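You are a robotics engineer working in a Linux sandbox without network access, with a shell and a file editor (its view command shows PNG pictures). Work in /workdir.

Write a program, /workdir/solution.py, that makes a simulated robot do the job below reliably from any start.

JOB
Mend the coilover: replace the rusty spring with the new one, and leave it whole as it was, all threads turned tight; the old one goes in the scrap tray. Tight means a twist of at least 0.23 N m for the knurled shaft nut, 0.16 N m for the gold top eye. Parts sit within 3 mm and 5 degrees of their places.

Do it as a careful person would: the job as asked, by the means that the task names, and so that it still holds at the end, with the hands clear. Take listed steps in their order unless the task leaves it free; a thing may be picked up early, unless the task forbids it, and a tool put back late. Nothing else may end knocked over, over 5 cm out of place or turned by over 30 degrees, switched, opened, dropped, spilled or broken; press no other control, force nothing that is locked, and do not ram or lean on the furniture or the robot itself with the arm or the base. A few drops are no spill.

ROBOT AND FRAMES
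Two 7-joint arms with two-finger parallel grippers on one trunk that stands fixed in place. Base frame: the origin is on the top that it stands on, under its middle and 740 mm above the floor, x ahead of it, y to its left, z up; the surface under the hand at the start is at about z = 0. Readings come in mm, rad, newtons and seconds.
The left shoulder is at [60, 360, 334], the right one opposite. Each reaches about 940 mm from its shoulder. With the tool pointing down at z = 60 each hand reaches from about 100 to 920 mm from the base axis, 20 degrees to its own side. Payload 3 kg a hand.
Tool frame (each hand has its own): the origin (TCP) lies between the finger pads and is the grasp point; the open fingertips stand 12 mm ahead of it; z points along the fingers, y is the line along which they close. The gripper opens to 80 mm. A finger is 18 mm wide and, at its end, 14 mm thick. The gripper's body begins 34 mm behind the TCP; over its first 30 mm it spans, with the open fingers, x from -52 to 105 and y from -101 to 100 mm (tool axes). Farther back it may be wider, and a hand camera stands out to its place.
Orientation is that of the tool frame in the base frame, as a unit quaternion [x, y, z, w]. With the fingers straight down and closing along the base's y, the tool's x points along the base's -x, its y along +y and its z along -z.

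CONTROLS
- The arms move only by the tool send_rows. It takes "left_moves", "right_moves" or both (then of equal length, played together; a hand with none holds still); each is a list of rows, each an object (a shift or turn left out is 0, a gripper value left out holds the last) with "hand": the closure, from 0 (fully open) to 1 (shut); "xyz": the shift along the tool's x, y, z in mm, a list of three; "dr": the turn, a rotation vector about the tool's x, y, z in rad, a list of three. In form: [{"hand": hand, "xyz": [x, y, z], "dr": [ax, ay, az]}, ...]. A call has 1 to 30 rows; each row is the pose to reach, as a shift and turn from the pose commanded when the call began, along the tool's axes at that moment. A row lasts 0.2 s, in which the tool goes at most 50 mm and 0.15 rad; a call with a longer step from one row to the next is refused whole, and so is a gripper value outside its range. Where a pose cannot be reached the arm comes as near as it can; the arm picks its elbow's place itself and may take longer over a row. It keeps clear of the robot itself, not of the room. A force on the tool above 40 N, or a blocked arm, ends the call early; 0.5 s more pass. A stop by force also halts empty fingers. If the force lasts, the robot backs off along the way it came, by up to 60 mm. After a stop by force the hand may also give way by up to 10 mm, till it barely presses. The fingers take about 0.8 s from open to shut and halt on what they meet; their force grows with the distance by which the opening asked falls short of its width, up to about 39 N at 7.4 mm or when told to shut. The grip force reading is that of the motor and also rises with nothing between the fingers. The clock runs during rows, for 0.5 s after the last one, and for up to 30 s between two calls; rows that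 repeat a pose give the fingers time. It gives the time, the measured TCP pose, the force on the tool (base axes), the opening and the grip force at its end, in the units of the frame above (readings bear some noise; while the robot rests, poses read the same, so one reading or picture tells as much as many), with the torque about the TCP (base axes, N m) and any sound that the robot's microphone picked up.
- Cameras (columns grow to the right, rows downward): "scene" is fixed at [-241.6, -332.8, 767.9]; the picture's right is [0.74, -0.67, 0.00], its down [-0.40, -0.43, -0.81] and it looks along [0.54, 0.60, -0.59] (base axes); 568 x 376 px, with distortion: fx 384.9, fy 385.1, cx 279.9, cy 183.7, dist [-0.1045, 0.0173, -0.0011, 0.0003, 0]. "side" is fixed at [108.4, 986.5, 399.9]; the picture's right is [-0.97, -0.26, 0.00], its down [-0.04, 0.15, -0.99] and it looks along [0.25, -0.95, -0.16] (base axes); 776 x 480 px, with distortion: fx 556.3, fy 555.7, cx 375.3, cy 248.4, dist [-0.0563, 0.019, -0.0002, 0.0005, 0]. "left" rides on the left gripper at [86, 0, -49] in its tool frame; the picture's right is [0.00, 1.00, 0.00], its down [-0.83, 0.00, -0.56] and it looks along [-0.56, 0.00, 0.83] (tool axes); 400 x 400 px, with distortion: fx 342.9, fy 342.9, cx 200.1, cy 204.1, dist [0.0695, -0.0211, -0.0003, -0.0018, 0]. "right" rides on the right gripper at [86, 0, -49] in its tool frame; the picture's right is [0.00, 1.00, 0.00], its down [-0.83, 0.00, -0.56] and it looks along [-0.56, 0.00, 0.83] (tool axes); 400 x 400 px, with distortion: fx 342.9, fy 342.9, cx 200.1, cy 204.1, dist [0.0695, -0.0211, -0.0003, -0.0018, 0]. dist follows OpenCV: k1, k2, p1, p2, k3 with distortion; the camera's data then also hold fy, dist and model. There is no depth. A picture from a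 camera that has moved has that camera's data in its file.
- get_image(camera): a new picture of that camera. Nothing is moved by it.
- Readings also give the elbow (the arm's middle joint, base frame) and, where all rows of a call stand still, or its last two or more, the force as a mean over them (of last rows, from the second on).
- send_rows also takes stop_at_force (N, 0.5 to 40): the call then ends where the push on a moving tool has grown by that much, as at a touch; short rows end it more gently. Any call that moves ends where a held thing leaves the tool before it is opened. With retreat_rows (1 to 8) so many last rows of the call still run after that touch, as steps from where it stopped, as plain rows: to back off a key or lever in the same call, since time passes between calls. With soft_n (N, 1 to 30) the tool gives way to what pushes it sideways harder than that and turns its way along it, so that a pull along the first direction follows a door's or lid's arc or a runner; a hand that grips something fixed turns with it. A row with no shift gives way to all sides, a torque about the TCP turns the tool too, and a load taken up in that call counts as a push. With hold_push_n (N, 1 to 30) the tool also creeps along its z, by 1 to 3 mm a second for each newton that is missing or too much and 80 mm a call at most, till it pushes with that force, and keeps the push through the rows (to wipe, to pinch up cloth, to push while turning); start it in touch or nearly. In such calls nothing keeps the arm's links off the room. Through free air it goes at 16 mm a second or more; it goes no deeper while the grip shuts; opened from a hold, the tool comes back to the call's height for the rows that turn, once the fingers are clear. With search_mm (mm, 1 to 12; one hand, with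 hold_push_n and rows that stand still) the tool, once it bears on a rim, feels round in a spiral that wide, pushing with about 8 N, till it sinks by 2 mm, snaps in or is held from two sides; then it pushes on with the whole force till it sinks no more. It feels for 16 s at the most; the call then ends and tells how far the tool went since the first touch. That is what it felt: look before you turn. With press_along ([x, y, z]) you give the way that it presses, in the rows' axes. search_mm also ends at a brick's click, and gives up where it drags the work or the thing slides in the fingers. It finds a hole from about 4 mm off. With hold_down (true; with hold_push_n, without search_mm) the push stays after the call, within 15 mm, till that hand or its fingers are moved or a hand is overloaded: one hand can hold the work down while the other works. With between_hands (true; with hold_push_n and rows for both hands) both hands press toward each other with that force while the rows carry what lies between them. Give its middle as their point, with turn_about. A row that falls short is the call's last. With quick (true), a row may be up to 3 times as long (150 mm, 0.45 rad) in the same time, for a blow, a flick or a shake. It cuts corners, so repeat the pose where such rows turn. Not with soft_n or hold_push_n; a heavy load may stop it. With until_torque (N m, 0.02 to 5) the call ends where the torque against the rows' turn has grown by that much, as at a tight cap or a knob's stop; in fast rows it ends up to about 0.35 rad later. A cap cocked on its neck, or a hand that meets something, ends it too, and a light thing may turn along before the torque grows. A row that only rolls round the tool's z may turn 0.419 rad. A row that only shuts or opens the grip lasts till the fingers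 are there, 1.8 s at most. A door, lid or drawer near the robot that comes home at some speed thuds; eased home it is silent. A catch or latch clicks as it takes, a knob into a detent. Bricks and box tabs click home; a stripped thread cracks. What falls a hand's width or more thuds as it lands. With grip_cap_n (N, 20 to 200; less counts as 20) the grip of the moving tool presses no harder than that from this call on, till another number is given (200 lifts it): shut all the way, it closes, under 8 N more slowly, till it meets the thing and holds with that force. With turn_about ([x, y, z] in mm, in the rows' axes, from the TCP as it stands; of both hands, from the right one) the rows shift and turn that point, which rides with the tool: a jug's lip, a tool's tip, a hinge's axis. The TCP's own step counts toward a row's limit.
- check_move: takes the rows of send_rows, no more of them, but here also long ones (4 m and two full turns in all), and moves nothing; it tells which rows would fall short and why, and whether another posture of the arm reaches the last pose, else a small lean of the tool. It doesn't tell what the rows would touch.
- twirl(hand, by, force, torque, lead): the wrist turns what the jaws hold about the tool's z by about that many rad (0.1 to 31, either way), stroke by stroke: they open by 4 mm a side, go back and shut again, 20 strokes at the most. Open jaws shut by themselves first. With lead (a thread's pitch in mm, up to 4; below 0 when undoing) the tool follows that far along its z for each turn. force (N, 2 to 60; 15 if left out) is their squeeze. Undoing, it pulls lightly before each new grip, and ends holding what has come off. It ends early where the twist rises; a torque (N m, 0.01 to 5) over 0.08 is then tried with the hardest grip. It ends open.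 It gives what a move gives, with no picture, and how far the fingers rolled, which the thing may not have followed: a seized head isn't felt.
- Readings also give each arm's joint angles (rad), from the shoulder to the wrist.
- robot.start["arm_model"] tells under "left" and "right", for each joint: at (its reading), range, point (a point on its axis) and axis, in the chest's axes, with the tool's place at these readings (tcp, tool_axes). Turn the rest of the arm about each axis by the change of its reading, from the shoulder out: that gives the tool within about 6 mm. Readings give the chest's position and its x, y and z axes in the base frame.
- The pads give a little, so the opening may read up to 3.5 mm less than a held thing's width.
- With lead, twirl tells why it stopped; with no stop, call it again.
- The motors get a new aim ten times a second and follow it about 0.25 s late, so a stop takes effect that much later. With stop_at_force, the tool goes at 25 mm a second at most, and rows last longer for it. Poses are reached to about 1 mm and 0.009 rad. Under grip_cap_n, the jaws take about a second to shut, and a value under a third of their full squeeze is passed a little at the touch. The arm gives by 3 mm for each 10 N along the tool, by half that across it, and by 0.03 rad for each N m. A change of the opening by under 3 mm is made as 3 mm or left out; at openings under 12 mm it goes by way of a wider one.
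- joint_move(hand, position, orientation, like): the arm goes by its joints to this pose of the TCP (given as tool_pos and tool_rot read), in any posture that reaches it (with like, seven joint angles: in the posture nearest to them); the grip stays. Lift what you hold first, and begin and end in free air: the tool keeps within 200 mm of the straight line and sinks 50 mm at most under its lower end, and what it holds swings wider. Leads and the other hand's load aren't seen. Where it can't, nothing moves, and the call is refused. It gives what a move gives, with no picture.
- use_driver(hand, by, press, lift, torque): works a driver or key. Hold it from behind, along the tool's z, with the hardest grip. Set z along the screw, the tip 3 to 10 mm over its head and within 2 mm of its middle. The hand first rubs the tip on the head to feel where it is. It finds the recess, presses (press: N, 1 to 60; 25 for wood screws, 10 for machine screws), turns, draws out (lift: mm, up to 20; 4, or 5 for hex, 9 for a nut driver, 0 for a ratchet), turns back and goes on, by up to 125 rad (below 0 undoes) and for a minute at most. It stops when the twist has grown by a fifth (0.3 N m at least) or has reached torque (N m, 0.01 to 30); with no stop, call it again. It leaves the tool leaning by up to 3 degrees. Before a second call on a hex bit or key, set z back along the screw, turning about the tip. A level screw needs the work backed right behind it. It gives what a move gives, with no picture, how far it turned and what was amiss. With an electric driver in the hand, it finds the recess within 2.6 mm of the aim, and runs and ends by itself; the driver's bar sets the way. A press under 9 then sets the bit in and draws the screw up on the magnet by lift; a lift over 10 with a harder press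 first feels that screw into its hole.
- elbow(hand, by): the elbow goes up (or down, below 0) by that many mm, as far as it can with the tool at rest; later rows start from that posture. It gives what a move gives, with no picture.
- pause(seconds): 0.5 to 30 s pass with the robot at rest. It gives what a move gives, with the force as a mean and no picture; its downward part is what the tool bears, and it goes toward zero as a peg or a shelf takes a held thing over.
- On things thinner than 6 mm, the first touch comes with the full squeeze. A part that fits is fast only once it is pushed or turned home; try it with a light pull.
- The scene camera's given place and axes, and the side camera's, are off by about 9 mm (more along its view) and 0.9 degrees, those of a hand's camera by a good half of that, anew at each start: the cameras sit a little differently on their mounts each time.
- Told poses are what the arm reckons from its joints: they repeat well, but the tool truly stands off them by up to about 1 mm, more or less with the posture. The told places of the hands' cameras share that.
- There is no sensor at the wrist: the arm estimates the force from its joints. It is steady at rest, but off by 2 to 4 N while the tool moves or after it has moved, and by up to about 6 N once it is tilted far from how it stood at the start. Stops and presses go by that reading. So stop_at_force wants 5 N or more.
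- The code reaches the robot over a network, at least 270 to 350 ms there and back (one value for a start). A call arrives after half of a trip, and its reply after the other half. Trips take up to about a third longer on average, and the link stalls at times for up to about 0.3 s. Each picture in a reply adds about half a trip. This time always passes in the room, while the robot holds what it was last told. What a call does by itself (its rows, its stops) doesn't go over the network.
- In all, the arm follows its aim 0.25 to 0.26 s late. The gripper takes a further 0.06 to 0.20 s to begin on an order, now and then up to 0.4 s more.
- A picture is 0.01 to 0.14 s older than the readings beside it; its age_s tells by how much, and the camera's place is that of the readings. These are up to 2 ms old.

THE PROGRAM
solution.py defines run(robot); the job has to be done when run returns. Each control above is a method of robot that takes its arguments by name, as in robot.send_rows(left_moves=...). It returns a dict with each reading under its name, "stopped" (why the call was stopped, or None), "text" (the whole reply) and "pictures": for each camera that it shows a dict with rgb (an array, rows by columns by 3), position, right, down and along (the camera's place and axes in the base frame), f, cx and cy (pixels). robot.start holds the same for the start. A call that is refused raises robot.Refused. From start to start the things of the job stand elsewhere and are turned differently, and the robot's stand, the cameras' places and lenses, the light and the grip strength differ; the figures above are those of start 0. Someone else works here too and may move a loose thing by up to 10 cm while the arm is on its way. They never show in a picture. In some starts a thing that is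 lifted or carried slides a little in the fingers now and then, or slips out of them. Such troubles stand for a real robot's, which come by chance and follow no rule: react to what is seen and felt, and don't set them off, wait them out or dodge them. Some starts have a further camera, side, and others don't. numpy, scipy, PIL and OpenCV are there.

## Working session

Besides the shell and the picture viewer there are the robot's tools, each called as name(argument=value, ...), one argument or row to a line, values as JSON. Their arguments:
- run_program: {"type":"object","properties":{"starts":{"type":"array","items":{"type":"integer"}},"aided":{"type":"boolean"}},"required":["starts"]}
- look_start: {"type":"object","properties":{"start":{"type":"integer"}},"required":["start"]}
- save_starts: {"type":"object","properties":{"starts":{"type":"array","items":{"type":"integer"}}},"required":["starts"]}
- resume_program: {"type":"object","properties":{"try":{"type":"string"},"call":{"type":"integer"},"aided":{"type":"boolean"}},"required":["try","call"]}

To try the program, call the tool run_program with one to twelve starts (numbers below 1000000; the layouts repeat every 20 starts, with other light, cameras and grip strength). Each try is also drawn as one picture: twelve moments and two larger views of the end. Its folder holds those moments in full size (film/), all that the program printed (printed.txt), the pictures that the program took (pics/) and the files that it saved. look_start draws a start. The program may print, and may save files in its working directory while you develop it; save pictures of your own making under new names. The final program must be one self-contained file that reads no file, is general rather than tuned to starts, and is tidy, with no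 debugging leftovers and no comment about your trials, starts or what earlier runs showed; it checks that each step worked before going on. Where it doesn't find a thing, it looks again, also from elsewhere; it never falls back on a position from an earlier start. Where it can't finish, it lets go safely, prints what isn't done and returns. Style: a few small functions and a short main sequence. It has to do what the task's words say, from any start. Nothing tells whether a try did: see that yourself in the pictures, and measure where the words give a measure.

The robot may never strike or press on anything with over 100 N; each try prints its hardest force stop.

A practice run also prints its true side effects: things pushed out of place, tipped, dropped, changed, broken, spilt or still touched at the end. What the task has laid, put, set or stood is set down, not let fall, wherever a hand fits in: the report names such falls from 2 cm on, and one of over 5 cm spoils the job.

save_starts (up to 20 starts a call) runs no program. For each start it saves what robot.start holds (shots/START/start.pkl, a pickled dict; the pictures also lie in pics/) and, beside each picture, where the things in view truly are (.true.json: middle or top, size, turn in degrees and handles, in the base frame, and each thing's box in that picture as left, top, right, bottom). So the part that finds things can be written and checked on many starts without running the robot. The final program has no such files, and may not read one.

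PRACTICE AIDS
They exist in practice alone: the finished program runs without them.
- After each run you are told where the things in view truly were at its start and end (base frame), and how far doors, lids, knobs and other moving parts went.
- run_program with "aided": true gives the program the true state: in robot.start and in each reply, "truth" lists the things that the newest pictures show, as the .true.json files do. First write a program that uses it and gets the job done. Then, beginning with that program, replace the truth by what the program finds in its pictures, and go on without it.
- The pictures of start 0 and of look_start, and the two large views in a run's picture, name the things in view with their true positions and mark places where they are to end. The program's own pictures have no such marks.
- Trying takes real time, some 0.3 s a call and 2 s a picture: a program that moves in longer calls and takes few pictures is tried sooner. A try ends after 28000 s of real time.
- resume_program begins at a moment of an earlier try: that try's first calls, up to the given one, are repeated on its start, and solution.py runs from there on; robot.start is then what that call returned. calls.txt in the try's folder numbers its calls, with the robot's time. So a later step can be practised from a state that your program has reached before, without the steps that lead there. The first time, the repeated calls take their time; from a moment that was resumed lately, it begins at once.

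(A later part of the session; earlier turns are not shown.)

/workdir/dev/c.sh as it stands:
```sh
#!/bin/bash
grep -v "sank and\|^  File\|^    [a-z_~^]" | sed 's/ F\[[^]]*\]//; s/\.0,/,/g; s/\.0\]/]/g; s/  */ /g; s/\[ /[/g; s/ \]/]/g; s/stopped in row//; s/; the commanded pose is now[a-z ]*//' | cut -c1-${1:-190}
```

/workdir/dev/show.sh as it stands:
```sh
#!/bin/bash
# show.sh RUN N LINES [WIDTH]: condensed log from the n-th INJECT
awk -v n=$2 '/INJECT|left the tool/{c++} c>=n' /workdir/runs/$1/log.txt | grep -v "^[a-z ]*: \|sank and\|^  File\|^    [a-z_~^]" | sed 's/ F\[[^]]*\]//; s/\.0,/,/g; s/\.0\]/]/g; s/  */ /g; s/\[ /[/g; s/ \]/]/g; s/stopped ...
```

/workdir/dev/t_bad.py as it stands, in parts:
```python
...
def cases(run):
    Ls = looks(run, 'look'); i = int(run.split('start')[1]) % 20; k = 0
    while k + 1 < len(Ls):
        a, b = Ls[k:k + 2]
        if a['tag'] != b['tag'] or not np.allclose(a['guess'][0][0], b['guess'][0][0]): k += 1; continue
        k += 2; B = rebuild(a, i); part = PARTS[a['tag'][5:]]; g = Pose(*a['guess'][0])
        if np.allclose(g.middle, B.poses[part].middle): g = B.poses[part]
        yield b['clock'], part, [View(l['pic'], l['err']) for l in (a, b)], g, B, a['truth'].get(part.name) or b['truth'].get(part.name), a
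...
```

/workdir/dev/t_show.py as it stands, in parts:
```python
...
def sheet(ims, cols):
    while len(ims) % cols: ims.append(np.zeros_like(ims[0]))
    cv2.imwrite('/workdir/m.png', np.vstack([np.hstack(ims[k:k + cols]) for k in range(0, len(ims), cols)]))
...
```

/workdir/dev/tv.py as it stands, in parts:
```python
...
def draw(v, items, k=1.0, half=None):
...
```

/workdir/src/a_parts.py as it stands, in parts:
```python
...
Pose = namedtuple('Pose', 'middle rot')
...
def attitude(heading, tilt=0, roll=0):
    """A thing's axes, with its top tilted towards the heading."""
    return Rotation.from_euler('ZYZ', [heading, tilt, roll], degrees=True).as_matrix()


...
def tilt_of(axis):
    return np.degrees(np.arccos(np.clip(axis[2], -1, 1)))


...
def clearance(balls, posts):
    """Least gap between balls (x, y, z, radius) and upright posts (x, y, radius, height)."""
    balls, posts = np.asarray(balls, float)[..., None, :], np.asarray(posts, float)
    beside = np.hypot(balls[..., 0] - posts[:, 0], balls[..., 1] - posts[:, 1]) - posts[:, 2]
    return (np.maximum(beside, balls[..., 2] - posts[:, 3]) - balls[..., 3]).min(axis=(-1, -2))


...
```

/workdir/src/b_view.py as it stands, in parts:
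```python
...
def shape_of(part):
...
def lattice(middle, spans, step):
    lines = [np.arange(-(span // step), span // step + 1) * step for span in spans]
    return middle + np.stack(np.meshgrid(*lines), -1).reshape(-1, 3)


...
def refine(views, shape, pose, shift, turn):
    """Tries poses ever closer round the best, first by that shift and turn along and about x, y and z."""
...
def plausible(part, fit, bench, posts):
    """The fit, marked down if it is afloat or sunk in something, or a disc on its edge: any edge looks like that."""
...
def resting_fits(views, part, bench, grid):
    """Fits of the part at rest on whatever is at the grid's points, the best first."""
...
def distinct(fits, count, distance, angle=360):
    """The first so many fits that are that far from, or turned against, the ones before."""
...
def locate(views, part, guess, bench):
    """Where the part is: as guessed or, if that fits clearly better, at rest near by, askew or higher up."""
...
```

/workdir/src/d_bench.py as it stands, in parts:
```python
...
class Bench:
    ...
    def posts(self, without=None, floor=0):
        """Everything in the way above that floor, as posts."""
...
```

run_program(
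  starts=[240,244,245,246,247,248,250,251,234,235,254,255],
  aided=true,
)

```text
start 240: the program ran to its end; ended at 1805 s after 877 calls; force stops 0; side effects: none; picture: runs/042_start240/film.png
truly, at the start (base frame, mm): new spring middle [198.0, 177.0, 13.0], turned 117.0 degrees; red spring coupler middle [318.0, 170.0, 80.0], turned -90.0 degrees; yellow main spring middle [318.0, 170.0, 124.0], turned -90.0 degrees; white spring seat middle [318.0, 170.0, 166.0], turned -90.0 degrees; bronze thrust washer middle [318.0, 170.0, 176.0], turned -90.0 degrees; black top perch middle [318.0, 170.0, 186.0], turned -90.0 degrees; knurled shaft nut middle [318.0, 170.0, 197.0], turned -90.0 degrees; gold top eye middle [318.0, 170.0, 223.0], turned -90.0 degrees; rusty spring middle [318.0, 170.0, 63.0], turned -90.0 degrees; scrap top [322.0, -40.0, 4.0], turned -92.0 degrees; leaflet middle [598.0, 228.0, 133.0], turned -93.0 degrees
truly, at the end (base frame, mm): new spring middle [318.0, 170.0, 63.0], turned 45.0 degrees; red spring coupler middle [318.0, 170.0, 80.0], turned -91.0 degrees; yellow main spring middle [318.0, 170.0, 124.0], turned -87.0 degrees; white spring seat middle [318.0, 170.0, 166.0], turned -75.0 degrees; bronze thrust washer middle [319.0, 170.0, 176.0], turned -78.0 degrees; black top perch middle [318.0, 169.0, 186.0], turned 101.0 degrees; knurled shaft nut middle [318.0, 170.0, 197.0], turned -97.0 degrees; gold top eye middle [318.0, 170.0, 223.0], turned -92.0 degrees; rusty spring middle [328.0, -37.0, 17.0], turned -105.0 degrees; scrap top [322.0, -40.0, 4.0], turned -92.0 degrees; leaflet middle [598.0, 228.0, 133.0], turned -93.0 degrees; scrap tray middle [322.0, -40.0, 14.0], turned -92.0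 degrees
cpu 72 slips 5 BAD 0 FAIL 1 The coilover is mended.

start 244: the program ran to its end; ended at 1776 s after 874 calls; force stops 1, the hardest at 40 N; side effects: none; picture: runs/042_start244/film.png
truly, at the start (base frame, mm): new spring middle [360.0, 290.0, 13.0], turned -143.0 degrees; red spring coupler middle [368.0, 70.0, 80.0], turned -90.0 degrees; yellow main spring middle [368.0, 70.0, 124.0], turned -90.0 degrees; white spring seat middle [368.0, 70.0, 166.0], turned -90.0 degrees; bronze thrust washer middle [368.0, 70.0, 176.0], turned -90.0 degrees; black top perch middle [368.0, 70.0, 186.0], turned -90.0 degrees; knurled shaft nut middle [368.0, 70.0, 197.0], turned -90.0 degrees; gold top eye middle [368.0, 70.0, 223.0], turned -90.0 degrees; rusty spring middle [368.0, 70.0, 63.0], turned -90.0 degrees; scrap top [469.0, -258.0, 4.0], turned -65.0 degrees; leaflet middle [575.0, 350.0, 133.0], turned -103.0 degrees
truly, at the end (base frame, mm): new spring middle [369.0, 70.0, 63.0], turned -130.0 degrees; red spring coupler middle [368.0, 70.0, 80.0], turned -85.0 degrees; yellow main spring middle [368.0, 71.0, 124.0], turned 45.0 degrees; white spring seat middle [319.0, -79.0, 6.0], turned -105.0 degrees; bronze thrust washer middle [519.0, 39.0, 4.0], turned -105.0 degrees; black top perch middle [259.0, 0.0, 6.0], turned -144.0 degrees; knurled shaft nut middle [459.0, 1.0, 5.0], turned -15.0 degrees; gold top eye middle [260.0, 241.0, 20.0], turned 32.0 degrees; rusty spring middle [475.0, -254.0, 17.0], turned -120.0 degrees; scrap tray middle [469.0, -258.0, 14.0], turned -65.0 degrees
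cpu 106 slips 2 BAD 20 FAIL 30 Not done: the white spring seat did not get to the damper.

start 245: the program ran to its end; ended at 2569 s after 1176 calls; force stops 0; side effects: none; picture: runs/042_start245/film.png
truly, at the start (base frame, mm): new spring middle [329.0, 255.0, 13.0], turned -34.0 degrees; red spring coupler middle [368.0, 120.0, 80.0], turned -90.0 degrees; yellow main spring middle [368.0, 120.0, 124.0], turned -90.0 degrees; white spring seat middle [368.0, 120.0, 166.0], turned -90.0 degrees; bronze thrust washer middle [368.0, 120.0, 176.0], turned -90.0 degrees; black top perch middle [368.0, 120.0, 186.0], turned -90.0 degrees; knurled shaft nut middle [368.0, 120.0, 197.0], turned -90.0 degrees; gold top eye middle [368.0, 120.0, 223.0], turned -90.0 degrees; rusty spring middle [368.0, 120.0, 63.0], turned -90.0 degrees; scrap top [438.0, -118.0, 4.0], turned -54.0 degrees; leaflet middle [546.0, 401.0, 133.0], turned -90.0 degrees
truly, at the end (base frame, mm): new spring middle [368.0, 120.0, 63.0], turned -32.0 degrees; red spring coupler middle [368.0, 120.0, 80.0], turned -93.0 degrees; yellow main spring middle [368.0, 121.0, 124.0], turned -89.0 degrees; white spring seat middle [368.0, 120.0, 166.0], turned 48.0 degrees; bronze thrust washer middle [368.0, 120.0, 176.0], turned -108.0 degrees; black top perch middle [368.0, 121.0, 186.0], turned -106.0 degrees; knurled shaft nut middle [368.0, 120.0, 197.0], turned -100.0 degrees; gold top eye middle [368.0, 120.0, 223.0], turned -91.0 degrees; rusty spring middle [442.0, -116.0, 17.0], turned 180.0 degrees; scrap top [438.0, -118.0, 4.0], turned -54.0 degrees; scrap tray middle [438.0, -118.0, 14.0], turned -54.0 degrees; leaflet middle [551.0, 408.0, 133.0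], turned -89.0 degrees
cpu 114 slips 3 BAD 11 FAIL 6 The coilover is mended.

start 246: the program ran to its end; ended at 1469 s after 758 calls; force stops 0; side effects: none; picture: runs/042_start246/film.png
truly, at the start (base frame, mm): new spring middle [293.0, 332.0, 13.0], turned -109.0 degrees; red spring coupler middle [318.0, 170.0, 80.0], turned -90.0 degrees; yellow main spring middle [318.0, 170.0, 124.0], turned -90.0 degrees; white spring seat middle [318.0, 170.0, 166.0], turned -90.0 degrees; bronze thrust washer middle [318.0, 170.0, 176.0], turned -90.0 degrees; black top perch middle [318.0, 170.0, 186.0], turned -90.0 degrees; knurled shaft nut middle [318.0, 170.0, 197.0], turned -90.0 degrees; gold top eye middle [318.0, 170.0, 223.0], turned -90.0 degrees; rusty spring middle [318.0, 170.0, 63.0], turned -90.0 degrees; scrap top [271.0, -97.0, 4.0], turned -82.0 degrees
truly, at the end (base frame, mm): new spring middle [318.0, 170.0, 63.0], turned 128.0 degrees; red spring coupler middle [317.0, 170.0, 80.0], turned -90.0 degrees; yellow main spring middle [318.0, 170.0, 124.0], turned -91.0 degrees; white spring seat middle [318.0, 169.0, 166.0], turned -91.0 degrees; bronze thrust washer middle [319.0, 170.0, 176.0], turned -92.0 degrees; black top perch middle [318.0, 169.0, 186.0], turned -88.0 degrees; knurled shaft nut middle [318.0, 170.0, 197.0], turned -112.0 degrees; gold top eye middle [318.0, 170.0, 223.0], turned -92.0 degrees; rusty spring middle [274.0, -95.0, 17.0], turned -135.0 degrees; scrap top [271.0, -97.0, 4.0], turned -82.0 degrees; leaflet middle [570.0, 284.0, 133.0], turned -95.0 degrees
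cpu 57 slips 0 BAD 0 FAIL 0 The coilover is mended.

start 247: the program ran to its end; ended at 1589 s after 768 calls; force stops 0; side effects: none; picture: runs/042_start247/film.png
truly, at the start (base frame, mm): new spring middle [320.0, 423.0, 13.0], turned 24.0 degrees; red spring coupler middle [368.0, 220.0, 80.0], turned -90.0 degrees; yellow main spring middle [368.0, 220.0, 124.0], turned -90.0 degrees; white spring seat middle [368.0, 220.0, 166.0], turned -90.0 degrees; bronze thrust washer middle [368.0, 220.0, 176.0], turned -90.0 degrees; black top perch middle [368.0, 220.0, 186.0], turned -90.0 degrees; knurled shaft nut middle [368.0, 220.0, 197.0], turned -90.0 degrees; gold top eye middle [368.0, 220.0, 223.0], turned -90.0 degrees; rusty spring middle [368.0, 220.0, 63.0], turned -90.0 degrees; scrap top [429.0, -76.0, 4.0], turned -118.0 degrees; scrap tray middle [429.0, -76.0, 14.0], turned -118.0 degrees; leaflet middle [574.0, 277.0, 133.0], turned -76.0 degrees
truly, at the end (base frame, mm): new spring middle [368.0, 220.0, 63.0], turned 162.0 degrees; red spring coupler middle [368.0, 220.0, 80.0], turned -93.0 degrees; yellow main spring middle [368.0, 220.0, 124.0], turned -91.0 degrees; white spring seat middle [368.0, 219.0, 166.0], turned -105.0 degrees; bronze thrust washer middle [368.0, 220.0, 176.0], turned -92.0 degrees; black top perch middle [369.0, 220.0, 186.0], turned 103.0 degrees; knurled shaft nut middle [368.0, 220.0, 197.0], turned -98.0 degrees; gold top eye middle [368.0, 220.0, 223.0], turned -92.0 degrees; rusty spring middle [436.0, -73.0, 17.0], turned -75.0 degrees; scrap top [429.0, -76.0, 4.0], turned -118.0 degrees; leaflet middle [574.0, 277.0, 133.0], turned -76.0 degrees
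cpu 58 slips 0 BAD 0 FAIL 1 The coilover is mended.

start 248: the program ran to its end; ended at 1617 s after 762 calls; force stops 0; side effects: none; picture: runs/042_start248/film.png
truly, at the start (base frame, mm): new spring middle [284.0, 224.0, 13.0], turned 17.0 degrees; red spring coupler middle [318.0, 120.0, 80.0], turned -90.0 degrees; yellow main spring middle [318.0, 120.0, 124.0], turned -90.0 degrees; white spring seat middle [318.0, 120.0, 166.0], turned -90.0 degrees; bronze thrust washer middle [318.0, 120.0, 176.0], turned -90.0 degrees; black top perch middle [318.0, 120.0, 186.0], turned -90.0 degrees; knurled shaft nut middle [318.0, 120.0, 197.0], turned -90.0 degrees; gold top eye middle [318.0, 120.0, 223.0], turned -90.0 degrees; rusty spring middle [318.0, 120.0, 63.0], turned -90.0 degrees; scrap top [514.0, -128.0, 4.0], turned -92.0 degrees; leaflet middle [507.0, 319.0, 133.0], turned -98.0 degrees
truly, at the end (base frame, mm): new spring middle [319.0, 120.0, 63.0], turned 30.0 degrees; red spring coupler middle [319.0, 120.0, 80.0], turned -91.0 degrees; yellow main spring middle [319.0, 120.0, 124.0], turned -90.0 degrees; white spring seat middle [318.0, 120.0, 166.0], turned -107.0 degrees; bronze thrust washer middle [318.0, 120.0, 176.0], turned -93.0 degrees; black top perch middle [319.0, 120.0, 186.0], turned -95.0 degrees; knurled shaft nut middle [318.0, 120.0, 197.0], turned -97.0 degrees; gold top eye middle [318.0, 120.0, 223.0], turned -90.0 degrees; rusty spring middle [521.0, -124.0, 17.0], turned -150.0 degrees; scrap top [514.0, -128.0, 4.0], turned -92.0 degrees; leaflet middle [507.0, 319.0, 133.0], turned -98.0 degrees
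cpu 55 slips 0 BAD 0 FAIL 0 The coilover is mended.

start 250: the program ran to its end; ended at 1584 s after 781 calls; force stops 0; side effects: none; picture: runs/042_start250/film.png
truly, at the start (base frame, mm): new spring middle [161.0, 217.0, 13.0], turned -167.0 degrees; red spring coupler middle [268.0, 120.0, 80.0], turned -90.0 degrees; yellow main spring middle [268.0, 120.0, 124.0], turned -90.0 degrees; white spring seat middle [268.0, 120.0, 166.0], turned -90.0 degrees; bronze thrust washer middle [268.0, 120.0, 176.0], turned -90.0 degrees; black top perch middle [268.0, 120.0, 186.0], turned -90.0 degrees; knurled shaft nut middle [268.0, 120.0, 197.0], turned -90.0 degrees; gold top eye middle [268.0, 120.0, 223.0], turned -90.0 degrees; rusty spring middle [268.0, 120.0, 63.0], turned -90.0 degrees; scrap top [251.0, -237.0, 4.0], turned -104.0 degrees
truly, at the end (base frame, mm): new spring middle [268.0, 120.0, 63.0], turned -90.0 degrees; red spring coupler middle [268.0, 120.0, 80.0], turned -97.0 degrees; yellow main spring middle [268.0, 120.0, 124.0], turned -92.0 degrees; white spring seat middle [268.0, 120.0, 166.0], turned -62.0 degrees; bronze thrust washer middle [269.0, 120.0, 176.0], turned -92.0 degrees; black top perch middle [268.0, 120.0, 186.0], turned -99.0 degrees; knurled shaft nut middle [268.0, 120.0, 197.0], turned -97.0 degrees; gold top eye middle [268.0, 120.0, 223.0], turned -92.0 degrees; rusty spring middle [257.0, -235.0, 17.0], turned -74.0 degrees; scrap top [251.0, -237.0, 4.0], turned -104.0 degrees; leaflet middle [537.0, 322.0, 133.0], turned -86.0 degrees
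cpu 64 slips 1 BAD 2 FAIL 0 The coilover is mended.

start 251: the program ran to its end; ended at 1517 s after 767 calls; force stops 1, the hardest at 40 N; side effects: none; picture: runs/042_start251/film.png
truly, at the start (base frame, mm): new spring middle [282.0, 338.0, 13.0], turned -160.0 degrees; red spring coupler middle [368.0, 120.0, 80.0], turned -90.0 degrees; yellow main spring middle [368.0, 120.0, 124.0], turned -90.0 degrees; white spring seat middle [368.0, 120.0, 166.0], turned -90.0 degrees; black top perch middle [368.0, 120.0, 186.0], turned -90.0 degrees; knurled shaft nut middle [368.0, 120.0, 197.0], turned -90.0 degrees; gold top eye middle [368.0, 120.0, 223.0], turned -90.0 degrees; rusty spring middle [368.0, 120.0, 63.0], turned -90.0 degrees; scrap top [363.0, -121.0, 4.0], turned -114.0 degrees; leaflet middle [554.0, 213.0, 133.0], turned -81.0 degrees
truly, at the end (base frame, mm): new spring middle [368.0, 120.0, 63.0], turned -162.0 degrees; red spring coupler middle [368.0, 120.0, 80.0], turned -90.0 degrees; yellow main spring middle [368.0, 120.0, 124.0], turned -90.0 degrees; white spring seat middle [368.0, 120.0, 166.0], turned 104.0 degrees; black top perch middle [368.0, 120.0, 186.0], turned -78.0 degrees; knurled shaft nut middle [368.0, 120.0, 197.0], turned -112.0 degrees; gold top eye middle [368.0, 120.0, 223.0], turned -91.0 degrees; rusty spring middle [366.0, -118.0, 17.0], turned -60.0 degrees; scrap top [363.0, -121.0, 4.0], turned -114.0 degrees; leaflet middle [554.0, 213.0, 133.0], turned -81.0 degrees; scrap tray middle [363.0, -121.0, 14.0], turned -114.0 degrees
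cpu 58 slips 0 BAD 0 FAIL 0 The coilover is mended.

start 234: the program ran to its end; ended at 1870 s after 850 calls; force stops 0; side effects: none; picture: runs/042_start234/film.png
truly, at the start (base frame, mm): new spring middle [195.0, 153.0, 13.0], turned 146.0 degrees; red spring coupler middle [268.0, 20.0, 80.0], turned -90.0 degrees; yellow main spring middle [268.0, 20.0, 124.0], turned -90.0 degrees; white spring seat middle [268.0, 20.0, 166.0], turned -90.0 degrees; bronze thrust washer middle [268.0, 20.0, 176.0], turned -90.0 degrees; black top perch middle [268.0, 20.0, 186.0], turned -90.0 degrees; knurled shaft nut middle [268.0, 20.0, 197.0], turned -90.0 degrees; gold top eye middle [268.0, 20.0, 223.0], turned -90.0 degrees; rusty spring middle [268.0, 20.0, 63.0], turned -90.0 degrees; scrap top [443.0, -282.0, 4.0], turned -106.0 degrees; leaflet middle [492.0, 84.0, 133.0], turned -78.0 degrees
truly, at the end (base frame, mm): new spring middle [268.0, 20.0, 63.0], turned 115.0 degrees; red spring coupler middle [268.0, 20.0, 80.0], turned -90.0 degrees; yellow main spring middle [268.0, 20.0, 124.0], turned -91.0 degrees; white spring seat middle [268.0, 20.0, 166.0], turned -107.0 degrees; bronze thrust washer middle [268.0, 20.0, 176.0], turned -92.0 degrees; black top perch middle [268.0, 20.0, 186.0], turned -78.0 degrees; knurled shaft nut middle [268.0, 20.0, 197.0], turned -36.0 degrees; gold top eye middle [268.0, 20.0, 223.0], turned -90.0 degrees; rusty spring middle [450.0, -278.0, 17.0], turned -9.0 degrees; scrap top [443.0, -282.0, 4.0], turned -106.0 degrees; leaflet middle [492.0, 84.0, 133.0], turned -78.0 degrees
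cpu 92 slips 0 BAD 3 FAIL 1 The coilover is mended.

start 235: the program ran to its end; ended at 1528 s after 752 calls; force stops 0; side effects: none; picture: runs/042_start235/film.png
truly, at the start (base frame, mm): new spring middle [211.0, 135.0, 13.0], turned -122.0 degrees; red spring coupler middle [318.0, 70.0, 80.0], turned -90.0 degrees; yellow main spring middle [318.0, 70.0, 124.0], turned -90.0 degrees; white spring seat middle [318.0, 70.0, 166.0], turned -90.0 degrees; bronze thrust washer middle [318.0, 70.0, 176.0], turned -90.0 degrees; black top perch middle [318.0, 70.0, 186.0], turned -90.0 degrees; knurled shaft nut middle [318.0, 70.0, 197.0], turned -90.0 degrees; gold top eye middle [318.0, 70.0, 223.0], turned -90.0 degrees; rusty spring middle [318.0, 70.0, 63.0], turned -90.0 degrees; leaflet middle [601.0, 277.0, 133.0], turned -97.0 degrees
truly, at the end (base frame, mm): new spring middle [318.0, 70.0, 63.0], turned -138.0 degrees; red spring coupler middle [318.0, 70.0, 80.0], turned -89.0 degrees; yellow main spring middle [318.0, 69.0, 124.0], turned -92.0 degrees; white spring seat middle [318.0, 70.0, 166.0], turned -92.0 degrees; bronze thrust washer middle [318.0, 70.0, 176.0], turned -92.0 degrees; black top perch middle [318.0, 70.0, 186.0], turned 57.0 degrees; knurled shaft nut middle [318.0, 70.0, 197.0], turned -99.0 degrees; gold top eye middle [318.0, 70.0, 223.0], turned -92.0 degrees; rusty spring middle [411.0, -167.0, 17.0], turned -44.0 degrees; scrap tray middle [407.0, -167.0, 14.0], turned -123.0 degrees
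cpu 64 slips 0 BAD 0 FAIL 0 The coilover is mended.

start 254: the program ran to its end; ended at 1875 s after 870 calls; force stops 0; side effects: none; picture: runs/042_start254/film.png
truly, at the start (base frame, mm): new spring middle [195.0, 153.0, 13.0], turned 146.0 degrees; red spring coupler middle [268.0, 20.0, 80.0], turned -90.0 degrees; yellow main spring middle [268.0, 20.0, 124.0], turned -90.0 degrees; white spring seat middle [268.0, 20.0, 166.0], turned -90.0 degrees; bronze thrust washer middle [268.0, 20.0, 176.0], turned -90.0 degrees; black top perch middle [268.0, 20.0, 186.0], turned -90.0 degrees; knurled shaft nut middle [268.0, 20.0, 197.0], turned -90.0 degrees; gold top eye middle [268.0, 20.0, 223.0], turned -90.0 degrees; rusty spring middle [268.0, 20.0, 63.0], turned -90.0 degrees; scrap top [443.0, -282.0, 4.0], turned -106.0 degrees
truly, at the end (base frame, mm): new spring middle [268.0, 20.0, 63.0], turned 114.0 degrees; red spring coupler middle [268.0, 20.0, 80.0], turned -91.0 degrees; yellow main spring middle [267.0, 20.0, 124.0], turned -90.0 degrees; white spring seat middle [268.0, 20.0, 166.0], turned -95.0 degrees; bronze thrust washer middle [268.0, 20.0, 176.0], turned -96.0 degrees; black top perch middle [268.0, 20.0, 186.0], turned -156.0 degrees; knurled shaft nut middle [268.0, 20.0, 197.0], turned -131.0 degrees; gold top eye middle [268.0, 20.0, 223.0], turned -90.0 degrees; rusty spring middle [445.0, -280.0, 17.0], turned 46.0 degrees; scrap top [443.0, -282.0, 4.0], turned -106.0 degrees; leaflet middle [492.0, 84.0, 133.0], turned -78.0 degrees
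cpu 90 slips 0 BAD 2 FAIL 2 The coilover is mended.

start 255: the program ran to its end; ended at 1652 s after 819 calls; force stops 0; side effects: none; picture: runs/042_start255/film.png
truly, at the start (base frame, mm): new spring middle [211.0, 135.0, 13.0], turned -122.0 degrees; red spring coupler middle [318.0, 70.0, 80.0], turned -90.0 degrees; yellow main spring middle [318.0, 70.0, 124.0], turned -90.0 degrees; white spring seat middle [318.0, 70.0, 166.0], turned -90.0 degrees; bronze thrust washer middle [318.0, 70.0, 176.0], turned -90.0 degrees; black top perch middle [318.0, 70.0, 186.0], turned -90.0 degrees; knurled shaft nut middle [318.0, 70.0, 197.0], turned -90.0 degrees; gold top eye middle [318.0, 70.0, 223.0], turned -90.0 degrees; rusty spring middle [318.0, 70.0, 63.0], turned -90.0 degrees; scrap top [407.0, -167.0, 4.0], turned -123.0 degrees; leaflet middle [601.0, 277.0, 133.0], turned -97.0 degrees
truly, at the end (base frame, mm): new spring middle [318.0, 70.0, 63.0], turned -152.0 degrees; red spring coupler middle [318.0, 70.0, 80.0], turned -91.0 degrees; yellow main spring middle [318.0, 70.0, 124.0], turned -91.0 degrees; white spring seat middle [318.0, 70.0, 166.0], turned -102.0 degrees; bronze thrust washer middle [318.0, 69.0, 176.0], turned -96.0 degrees; black top perch middle [318.0, 69.0, 186.0], turned -158.0 degrees; knurled shaft nut middle [318.0, 70.0, 197.0], turned -134.0 degrees; gold top eye middle [318.0, 70.0, 223.0], turned 88.0 degrees; rusty spring middle [413.0, -164.0, 17.0], turned -45.0 degrees; scrap top [407.0, -167.0, 4.0], turned -123.0 degrees; scrap tray middle [407.0, -167.0, 14.0], turned -123.0 degrees
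cpu 74 slips 1 BAD 0 FAIL 0 The coilover is mended.
```

```bash
cd /workdir; for s in 234 254 255 246; do grep "tighten" runs/042_start$s/log.txt | sed 's/ tighten.* M/ M/; s/axis.*//' | dev/c.sh 260; done; echo == 244; dev/show.sh 042_start244 1 200 170 | grep -v "^ p[iu]\|plan" | awk '!(/^look/ && !/BAD/)' | head -40
```

```text
289:29.0:0.08 284:29.0:0.11 281:29.0:0.28 277:29.0:0.21 273:29.0:0.21 269:29.0:0.30 265:29.0:0.44 261:29.0:0.43 257:29.0:0.52 253:29.0:0.82 250:29.0:0.53 245:29.7:0.56 241:29.7:0.46 237:30.1:0.44 M 0.44 [([268, 20, 197], -36, 0)] 
289:13.6:0.29 285:13.6:0.17 281:13.6:0.35 277:13.6:0.29 273:13.6:0.51 269:13.6:0.44 266:14.0:0.70 262:14.3:0.83 258:15.4:1.00 M 1.0 [([268, 20, 223], -90, 0)] 
289:28.8:0.14 285:29.1:0.11 281:29.1:0.13 277:29.1:0.12 273:29.1:0.21 269:29.1:0.23 265:28.8:0.34 261:28.8:0.29 257:28.8:0.25 253:28.8:0.49 249:29.1:0.49 245:29.1:0.63 241:29.1:0.61 237:29.1:0.48 233:29.1:0.60 229:29.1:0.50 225:29.1:0.48 221:29.7:0.47 M 0.47 [
289:13.8:0.11 285:13.8:0.26 281:13.8:0.29 277:13.8:0.33 273:13.8:0.39 269:13.8:0.37 265:14.1:0.60 261:14.7:0.61 258:15.3:1.01 M 1.01 [([268, 20, 223], -90, 0)] 
289:29.1:0.25 285:29.1:0.39 281:29.1:0.37 277:29.1:0.49 273:29.1:0.34 269:29.1:0.51 266:29.1:0.63 261:29.1:0.49 258:29.4:0.89 254:29.8:0.63 249:30.1:0.55 M 0.55 [([318, 70, 197], -134, 0)] 
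289:13.6:0.18 285:13.6:0.22 281:13.6:0.31 277:13.6:0.34 273:13.6:0.38 269:13.6:0.40 266:13.9:0.68 261:14.3:0.66 258:14.9:0.85 M 0.85 [([318, 70, 223], 88, 0)] 
289:29.1:0.00 285:29.1:0.14 281:29.1:0.02 277:29.1:0.08 273:29.1:0.19 269:29.1:0.17 265:29.1:0.23 261:29.1:0.27 257:29.1:0.19 254:29.1:0.54 250:29.1:0.65 246:29.2:0.52 242:29.6:0.52 238:29.9:0.46 233:30.1:0.30 M 0.3 [([318, 170, 197], -112, 0)] 
289:13.8:0.17 285:13.8:0.13 281:13.8:0.09 277:13.8:0.31 273:13.8:0.29 269:13.8:0.33 266:13.8:0.58 261:14.3:0.58 258:15.0:0.74 254:16.0:1.04 M 1.04 [([318, 170, 223], -92, 0)] 
== 244
 STOP t629 [220.6 97.2 100.]  6 (right hand): the held thing left the tool; the commanded pose is now the measured one []
look main t637 r90/72 0.44 [277.1 155.6 40.] tilt 0 err [-4.9 -25.4 14.] tt 90 BAD
look main t657 r165/0 0.35 [303.2 189.5 25.7] tilt 90 err [21.2 8.5 -0.3] tt 90 BAD
look main t675 r30/0 0.35 [287.1 207.2 25.7] tilt 89 err [5.1 26.2 -0.3] tt 90 BAD
look main t706 r30/0 0.30 [286.3 210.9 25.7] tilt 89 err [4.3 29.9 -0.3] tt 90 BAD
look main t727 r30/0 0.30 [304.5 197.9 25.7] tilt 90 err [22.5 16.9 -0.3] tt 90 BAD
look main t748 r30/0 0.51 [305.8 188.3 25.7] tilt 90 err [23.8 7.3 -0.3] tt 90 BAD
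look main t769 r30/0 0.35 [286.8 207.3 25.7] tilt 89 err [4.8 26.3 -0.3] tt 90 BAD
look main t790 r30/0 0.54 [252.9 160.4 25.7] tilt 90 err [-29.1 -20.6 -0.3] tt 90 BAD
look main t821 r30/0 0.29 [289.6 212.2 25.7] tilt 89 err [7.6 31.2 -0.3] tt 90 BAD
look main t842 r30/0 0.27 [257.5 171.9 40.] tilt 0 err [-24.5 -9.1 14.] tt 90 BAD
look main t863 r30/0 0.53 [311.4 197.6 25.7] tilt 90 err [29.4 16.6 -0.3] tt 90 BAD
look main t885 r30/0 0.31 [287.8 211.4 25.7] tilt 89 err [5.8 30.4 -0.3] tt 90 BAD
look main t906 r30/0 0.51 [258.6 162.8 25.7] tilt 90 err [-23.4 -18.2 -0.3] tt 90 BAD
look main t938 r30/0 0.29 [286.6 210.7 25.7] tilt 89 err [4.6 29.7 -0.3] tt 90 BAD
look main t958 r30/0 0.48 [274.6 178.3 49.7] tilt 84 err [-7.4 -2.7 23.7] tt 90 BAD
look main t979 r30/0 0.47 [276.3 179.7 49.7] tilt 84 err [-5.7 -1.3 23.7] tt 90 BAD
look main t1026 r195/0 0.45 [280.2 187.3 49.7] tilt 84 err [-5.8 -0.7 23.7] tt 90 BAD
look main t1071 r75/0 0.40 [298.2 196. 25.7] tilt 90 err [20.2 5. -0.3] tt 90 BAD
look main t1093 r75/0 0.30 [310.7 200.4 25.7] tilt 90 err [32.7 9.4 -0.3] tt 90 BAD
look main t1126 r60/0 0.36 [289.7 202.5 25.7] tilt 90 err [11.7 11.5 -0.3] tt 90 BAD
 STOP t1526 [218. 94.2 275.6]  5 (right hand): the held thing left the tool; the commanded pose is now the measured one ['heard: thud']
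 FAIL [318. -99. 360.] 90/20 at t1681 r90/20 [317.9 -99.2 129.5] w75.9 [2. -1. -1.7 2.8 -1.5 0.7 -3.1] None
 FAIL [318. -99.1 360.] 90/20 at t1684 r90/20 [318. -99.1 129.3] w79.9 [2. -1. -1.7 2.8 -1.5 0.7 -3.1] None
 FAIL [318. -99.1 360.] 90/20 at t1687 r90/20 [318. -99.1 129.3] w79.9 [2. -1. -1.7 2.8 -1.5 0.7 -3.1] None
 FAIL [318. -99.1 360.] 90/20 at t1690 r90/20 [318. -99.1 129.3] w79.9 [2. -1. -1.7 2.8 -1.5 0.7 -3.1] None
 FAIL [318. -99.1 360.] 90/20 at t1693 r90/20 [318. -99.1 129.3] w79.9 [2. -1. -1.7 2.8 -1.5 0.7 -3.1] None
 FAIL [318. -99.1 360.] 90/20 at t1696 r90/20 [318. -99.1 129.3] w79.9 [2. -1. -1.7 2.8 -1.5 0.7 -3.1] None
 FAIL [318. -99.1 360.] 90/20 at t1699 r90/20 [318. -99.1 129.3] w79.9 [2. -1. -1.7 2.8 -1.5 0.7 -3.1] None
 FAIL [318. -99.1 360.] 90/20 at t1703 r90/20 [318. -99.1 129.3] w79.9 [2. -1. -1.7 2.8 -1.5 0.7 -3.1] None
 FAIL [318. -99.1 360.] 90/20 at t1706 r90/20 [318. -99.1 129.3] w79.9 [2. -1. -1.7 2.8 -1.5 0.7 -3.1] None
 FAIL [318. -99.1 360.] 90/20 at t1709 r90/20 [318. -99.1 129.3] w79.9 [2. -1. -1.7 2.8 -1.5 0.7 -3.1] None
 FAIL [318. -99.1 360.] 90/20 at t1712 r90/20 [318. -99.1 129.3] w79.9 [2. -1. -1.7 2.8 -1.5 0.7 -3.1] None
 FAIL [318. -99.1 360.] 90/20 at t1715 r90/20 [318. -99.1 129.3] w79.9 [2. -1. -1.7 2.8 -1.5 0.7 -3.1] None
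 FAIL [318. -99.1 360.] 90/20 at t1718 r90/20 [318. -99.1 129.3] w79.9 [2. -1. -1.7 2.8 -1.5 0.7 -3.1] None
 FAIL [318. -99.1 360.] 90/20 at t1721 r90/20 [318. -99.1 129.3] w79.9 [2. -1. -1.7 2.8 -1.5 0.7 -3.1] None
 FAIL [318. -99.1 360.] 90/20 at t1725 r90/20 [318. -99.1 129.3] w79.9 [2. -1. -1.7 2.8 -1.5 0.7 -3.1] None
 FAIL [318. -99.1 360.] 90/20 at t1728 r90/20 [318. -99.1 129.3] w79.9 [2. -1. -1.7 2.8 -1.5 0.7 -3.1] None
 FAIL [318. -99.1 360.] 90/20 at t1731 r90/20 [318. -99.1 129.3] w79.9 [2. -1. -1.7 2.8 -1.5 0.7 -3.1] None
 FAIL [318. -99.1 360.] 90/20 at t1734 r90/20 [318. -99.1 129.3] w79.9 [2. -1. -1.7 2.8 -1.5 0.7 -3.1] None
```

```bash
cd /workdir/dev; export OMP_NUM_THREADS=1; cat > t_m2.py <<'EOF'
from t_bad import *
ims = []
for clock, part, W, g, B, t, a in cases('../runs/' + sys.argv[1]):
    if any(abs(clock - float(x)) < 1.5 for x in sys.argv[2:]):
        f = locate(W, part, g, B); sh = shape_of(part); c = np.array(t['centre'], float)
        tf = max((refine(W, sh, Pose(c, attitude(h, 90)), (2, 2, 0), (0, 0, 8)) for h in range(0, 180, 15)), key=score_of); po = B.posts(part)
        R = resting_fits(W, part, B, lattice(g.middle, (75, 75, 0), 5))
        print(int(clock), 'guess', g.middle, 'fit %.2f' % f.score, f.pose.middle, round(tilt_of(f.pose.rot[:, 2])), 'true', c, t['tilt'], '%.2f' % tf.score, tf.pose.middle, 'plaus %.2f' % plausible(part, tf, B, po).score, 'room %d' % clearance([(*c, 0)], po), [('%.2f' % r.score, r.pose.middle[:2].round()) for r in distinct(R, 3, 20, 40)])
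        ims += [draw(v, [(sh, f.pose)], 1.2, 130) for k, v in enumerate(W)]
sheet(ims, 4)
EOF
python3 t_m2.py 042_start244 748 790 863 958; cd ..; echo == 245; dev/show.sh 042_start245 0 400 170 | grep -v "^ p[iu][a-z]* t\|plan" | awk '!(/^look/ && !/BAD/)' | grep -v "undo\|start\|run_down\|tighten" | head -40
```

```text
748 guess [276. 160.  40.] fit 0.51 [305.8 188.3  25.7] 90 true [282. 181.  26.] 90 0.56 [280.9 181.3  26. ] plaus 0.22 room -12 [('0.61', array([316., 200.])), ('0.55', array([291., 205.])), ('0.43', array([301., 195.]))]
790 guess [286.8 207.3  25.7] fit 0.54 [252.9 160.4  25.7] 90 true [282. 181.  26.] 90 0.62 [281.5 181.7  26. ] plaus 0.25 room -12 [('0.64', array([247., 162.])), ('0.44', array([272., 157.])), ('0.39', array([277., 202.]))]
863 guess [258.  214.   25.7] fit 0.53 [311.4 197.6  25.7] 90 true [282. 181.  26.] 90 0.63 [281.4 182.   26. ] plaus 0.25 room -12 [('0.57', array([313., 199.])), ('0.44', array([273., 154.])), ('0.43', array([303., 174.]))]
958 guess [264. 166.  40.] fit 0.48 [274.6 178.3  49.7] 84 true [282. 181.  26.] 90 0.57 [280.6 181.2  26. ] plaus 0.23 room -12 [('0.65', array([304., 196.])), ('0.58', array([284., 206.])), ('0.57', array([324., 206.]))]
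== 245
survey t53 [367. 120.2] err [-1. 0.2] tray [3.6 1.4] new [2.7 -0.6] leaf [7.1 0.2] side 90/72 tower [220 120] 90/72 cam [-0.5 -6.9 -6.1] [-1.1 0. -0.6]
 STOP t207 [519.2 101.3 35.3]  7 (right hand): the arm was blocked; the commanded pose is now the measured one []
 FAIL [519.2 101.3 25.5] 270/0 at t208 r270/-1 [524.6 103.6 35.1] w13.7 [0.7 0.8 0.1 1.8 -0.1 0.6 -0.7] None
 put RAISED the arm did not get there t208 r270/-1 [524.6 103.6 35.1] w13.7 [([525, 104, 28], -90, 1)] dev 6 15
 FAIL [524.6 103.6 275.] 270/-1 at t210 r270/0 [521.4 103.8 265.6] w13.7 [0.7 0.4 0.1 1.7 -0.1 1. -0.7] the arm did not get there
 put RAISED the arm did not get there t210 r270/0 [521.4 103.8 265.6] w13.7 [([521, 104, 258], -90, 0)] dev 4 13
 STOP t212 [521.7 104.1 265.6] ['heard: thud']
look eye t225 r180/0 0.14 [359.4 84.3 21.4] tilt 81 err [-162.6 -20.7 1.4] tt 0 dh 79 BAD
 STOP t426 [318.8 75.1 274.4]  13 (right hand): the held thing left the tool; the commanded pose is now the measured one ['heard: thud']
 put RAISED it slipped out of the fingers t426 r268/0 [318.8 75.1 274.4] w0.0 [([171, -19, 67], -94, 146)] dev 2 8
look nut t444 r195/0 0.27 [328.3 69.4 13.] tilt 0 err [218.3 175.4 8.] tt 0 BAD
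 STOP t707 [367. 115.8 229.2]  13 (right hand): the held thing left the tool; the commanded pose is now the measured one []
 pick RAISED it slipped out of the fingers t707 r90/72 [367. 115.8 229.2] w22.3 [([367, 120, 124], -89, 0)] dev 1 2
289:29.0:-0.09 285:29.0:-0.05 281:29.0:-0.13 277:29.0:0.16 273:29.0:0.12 269:29.0:-0.01 265:29.0:0.22 262:29.0:0.23 258:29.2:0.38 254:29.3:0.67 249:29.7:0.34 245:30.1:0.3
 pick RAISED the fingers did not get it squarely t1559 r42/20 [522.1 104.7 28.] w13.7 [([521, 104, 20], -139, 0)] dev 5 5
 pick RAISED the fingers did not get it squarely t1603 r96/35 [522.4 104.4 27.1] w13.7 [([522, 112, 20], -84, 1)] dev 1 5
 pick RAISED the fingers did not get it squarely t1648 r132/20 [520.2 112.8 27.9] w13.7 [([523, 110, 20], -47, 1)] dev 0 1
 pick RAISED the fingers did not get it squarely t1688 r74/50 [521.4 110.7 27.7] w14.0 [([520, 105, 20], -105, 2)] dev 0 0
look eye t1710 r180/0 0.51 [518.3 106.9 24.6] tilt 0 err [-1.7 0.9 4.6] tt 0 dh -1 BAD
 STOP t1728 [521.8 109. 42.]  14 (right hand): the arm was blocked (forearm on something outside); the commanded pose is now []
 STOP t1729 [525.4 111.6 42.9]  3 (right hand): the arm was blocked (forearm on something outside); the commanded pose is now t []
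 pick RAISED something is in the way of the fingers t1729 r238/-2 [525.4 111.6 42.9] w51.7 [([520, 106, 20], -105, 0)] dev 2 7
look eye t1745 r270/0 0.48 [518.6 107.5 24.6] tilt 0 err [-1.4 1.5 4.6] tt 0 dh 4 BAD
 JOINT r clear False [436.2 -755.8 497.] 153/-2 from 270/0 
 JOINT l clear False [518.6 107.5 360.] 124/20 from 207/-2 
 pick RAISED the fingers did not get it squarely t1775 l124/20 [518.6 108.5 32.7] w13.7 [([522, 103, 20], -54, 4)] dev 1 4
 JOINT l clear False [436.4 756. 497.] 207/-2 from 124/20 
 JOINT r clear False [469.9 94.4 360.] 195/0 from 153/-2 
look eye t1801 r315/20 0.45 [520. 102.1 24.6] tilt 0 err [-3. 0.1 4.6] tt 0 dh 4 BAD
 JOINT r clear False [436.2 -755.8 497.] 153/-2 from 315/20 
 JOINT r clear False [399.2 -359.9 454.4] 180/0 from 315/20 
 FAIL [436.2 -755.8 497.] 153/-2 at t1805 r315/20 [541.6 84.3 358.7] w79.6 [0.9 0.3 -0. 1.6 -0.4 1.3 -1.4] None
look eye t1817 r120/0 0.46 [522.2 102.4 24.6] tilt 0 err [-0.8 0.4 4.6] tt 0 dh -4 BAD
 JOINT r clear False [436.2 -755.8 497.] 153/-2 from 120/0 
 JOINT l clear False [522.2 102.4 360.] 92/35 from 207/-2 
 pick RAISED the fingers did not get it squarely t1848 l92/35 [522.5 101.7 32.] w13.7 [([522, 109, 20], -89, 1)] dev 1 7
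 JOINT l clear False [436.4 756. 497.] 207/-2 from 92/35 
 JOINT r clear False [435.1 189.5 360.] 135/0 from 153/-2 
look eye t1875 r270/0 0.45 [521.2 109.8 24.6] tilt 0 err [-0.8 0.8 4.6] tt 0 dh 0 BAD
 JOINT r clear False [436.2 -755.8 497.] 153/-2 from 270/0 
```

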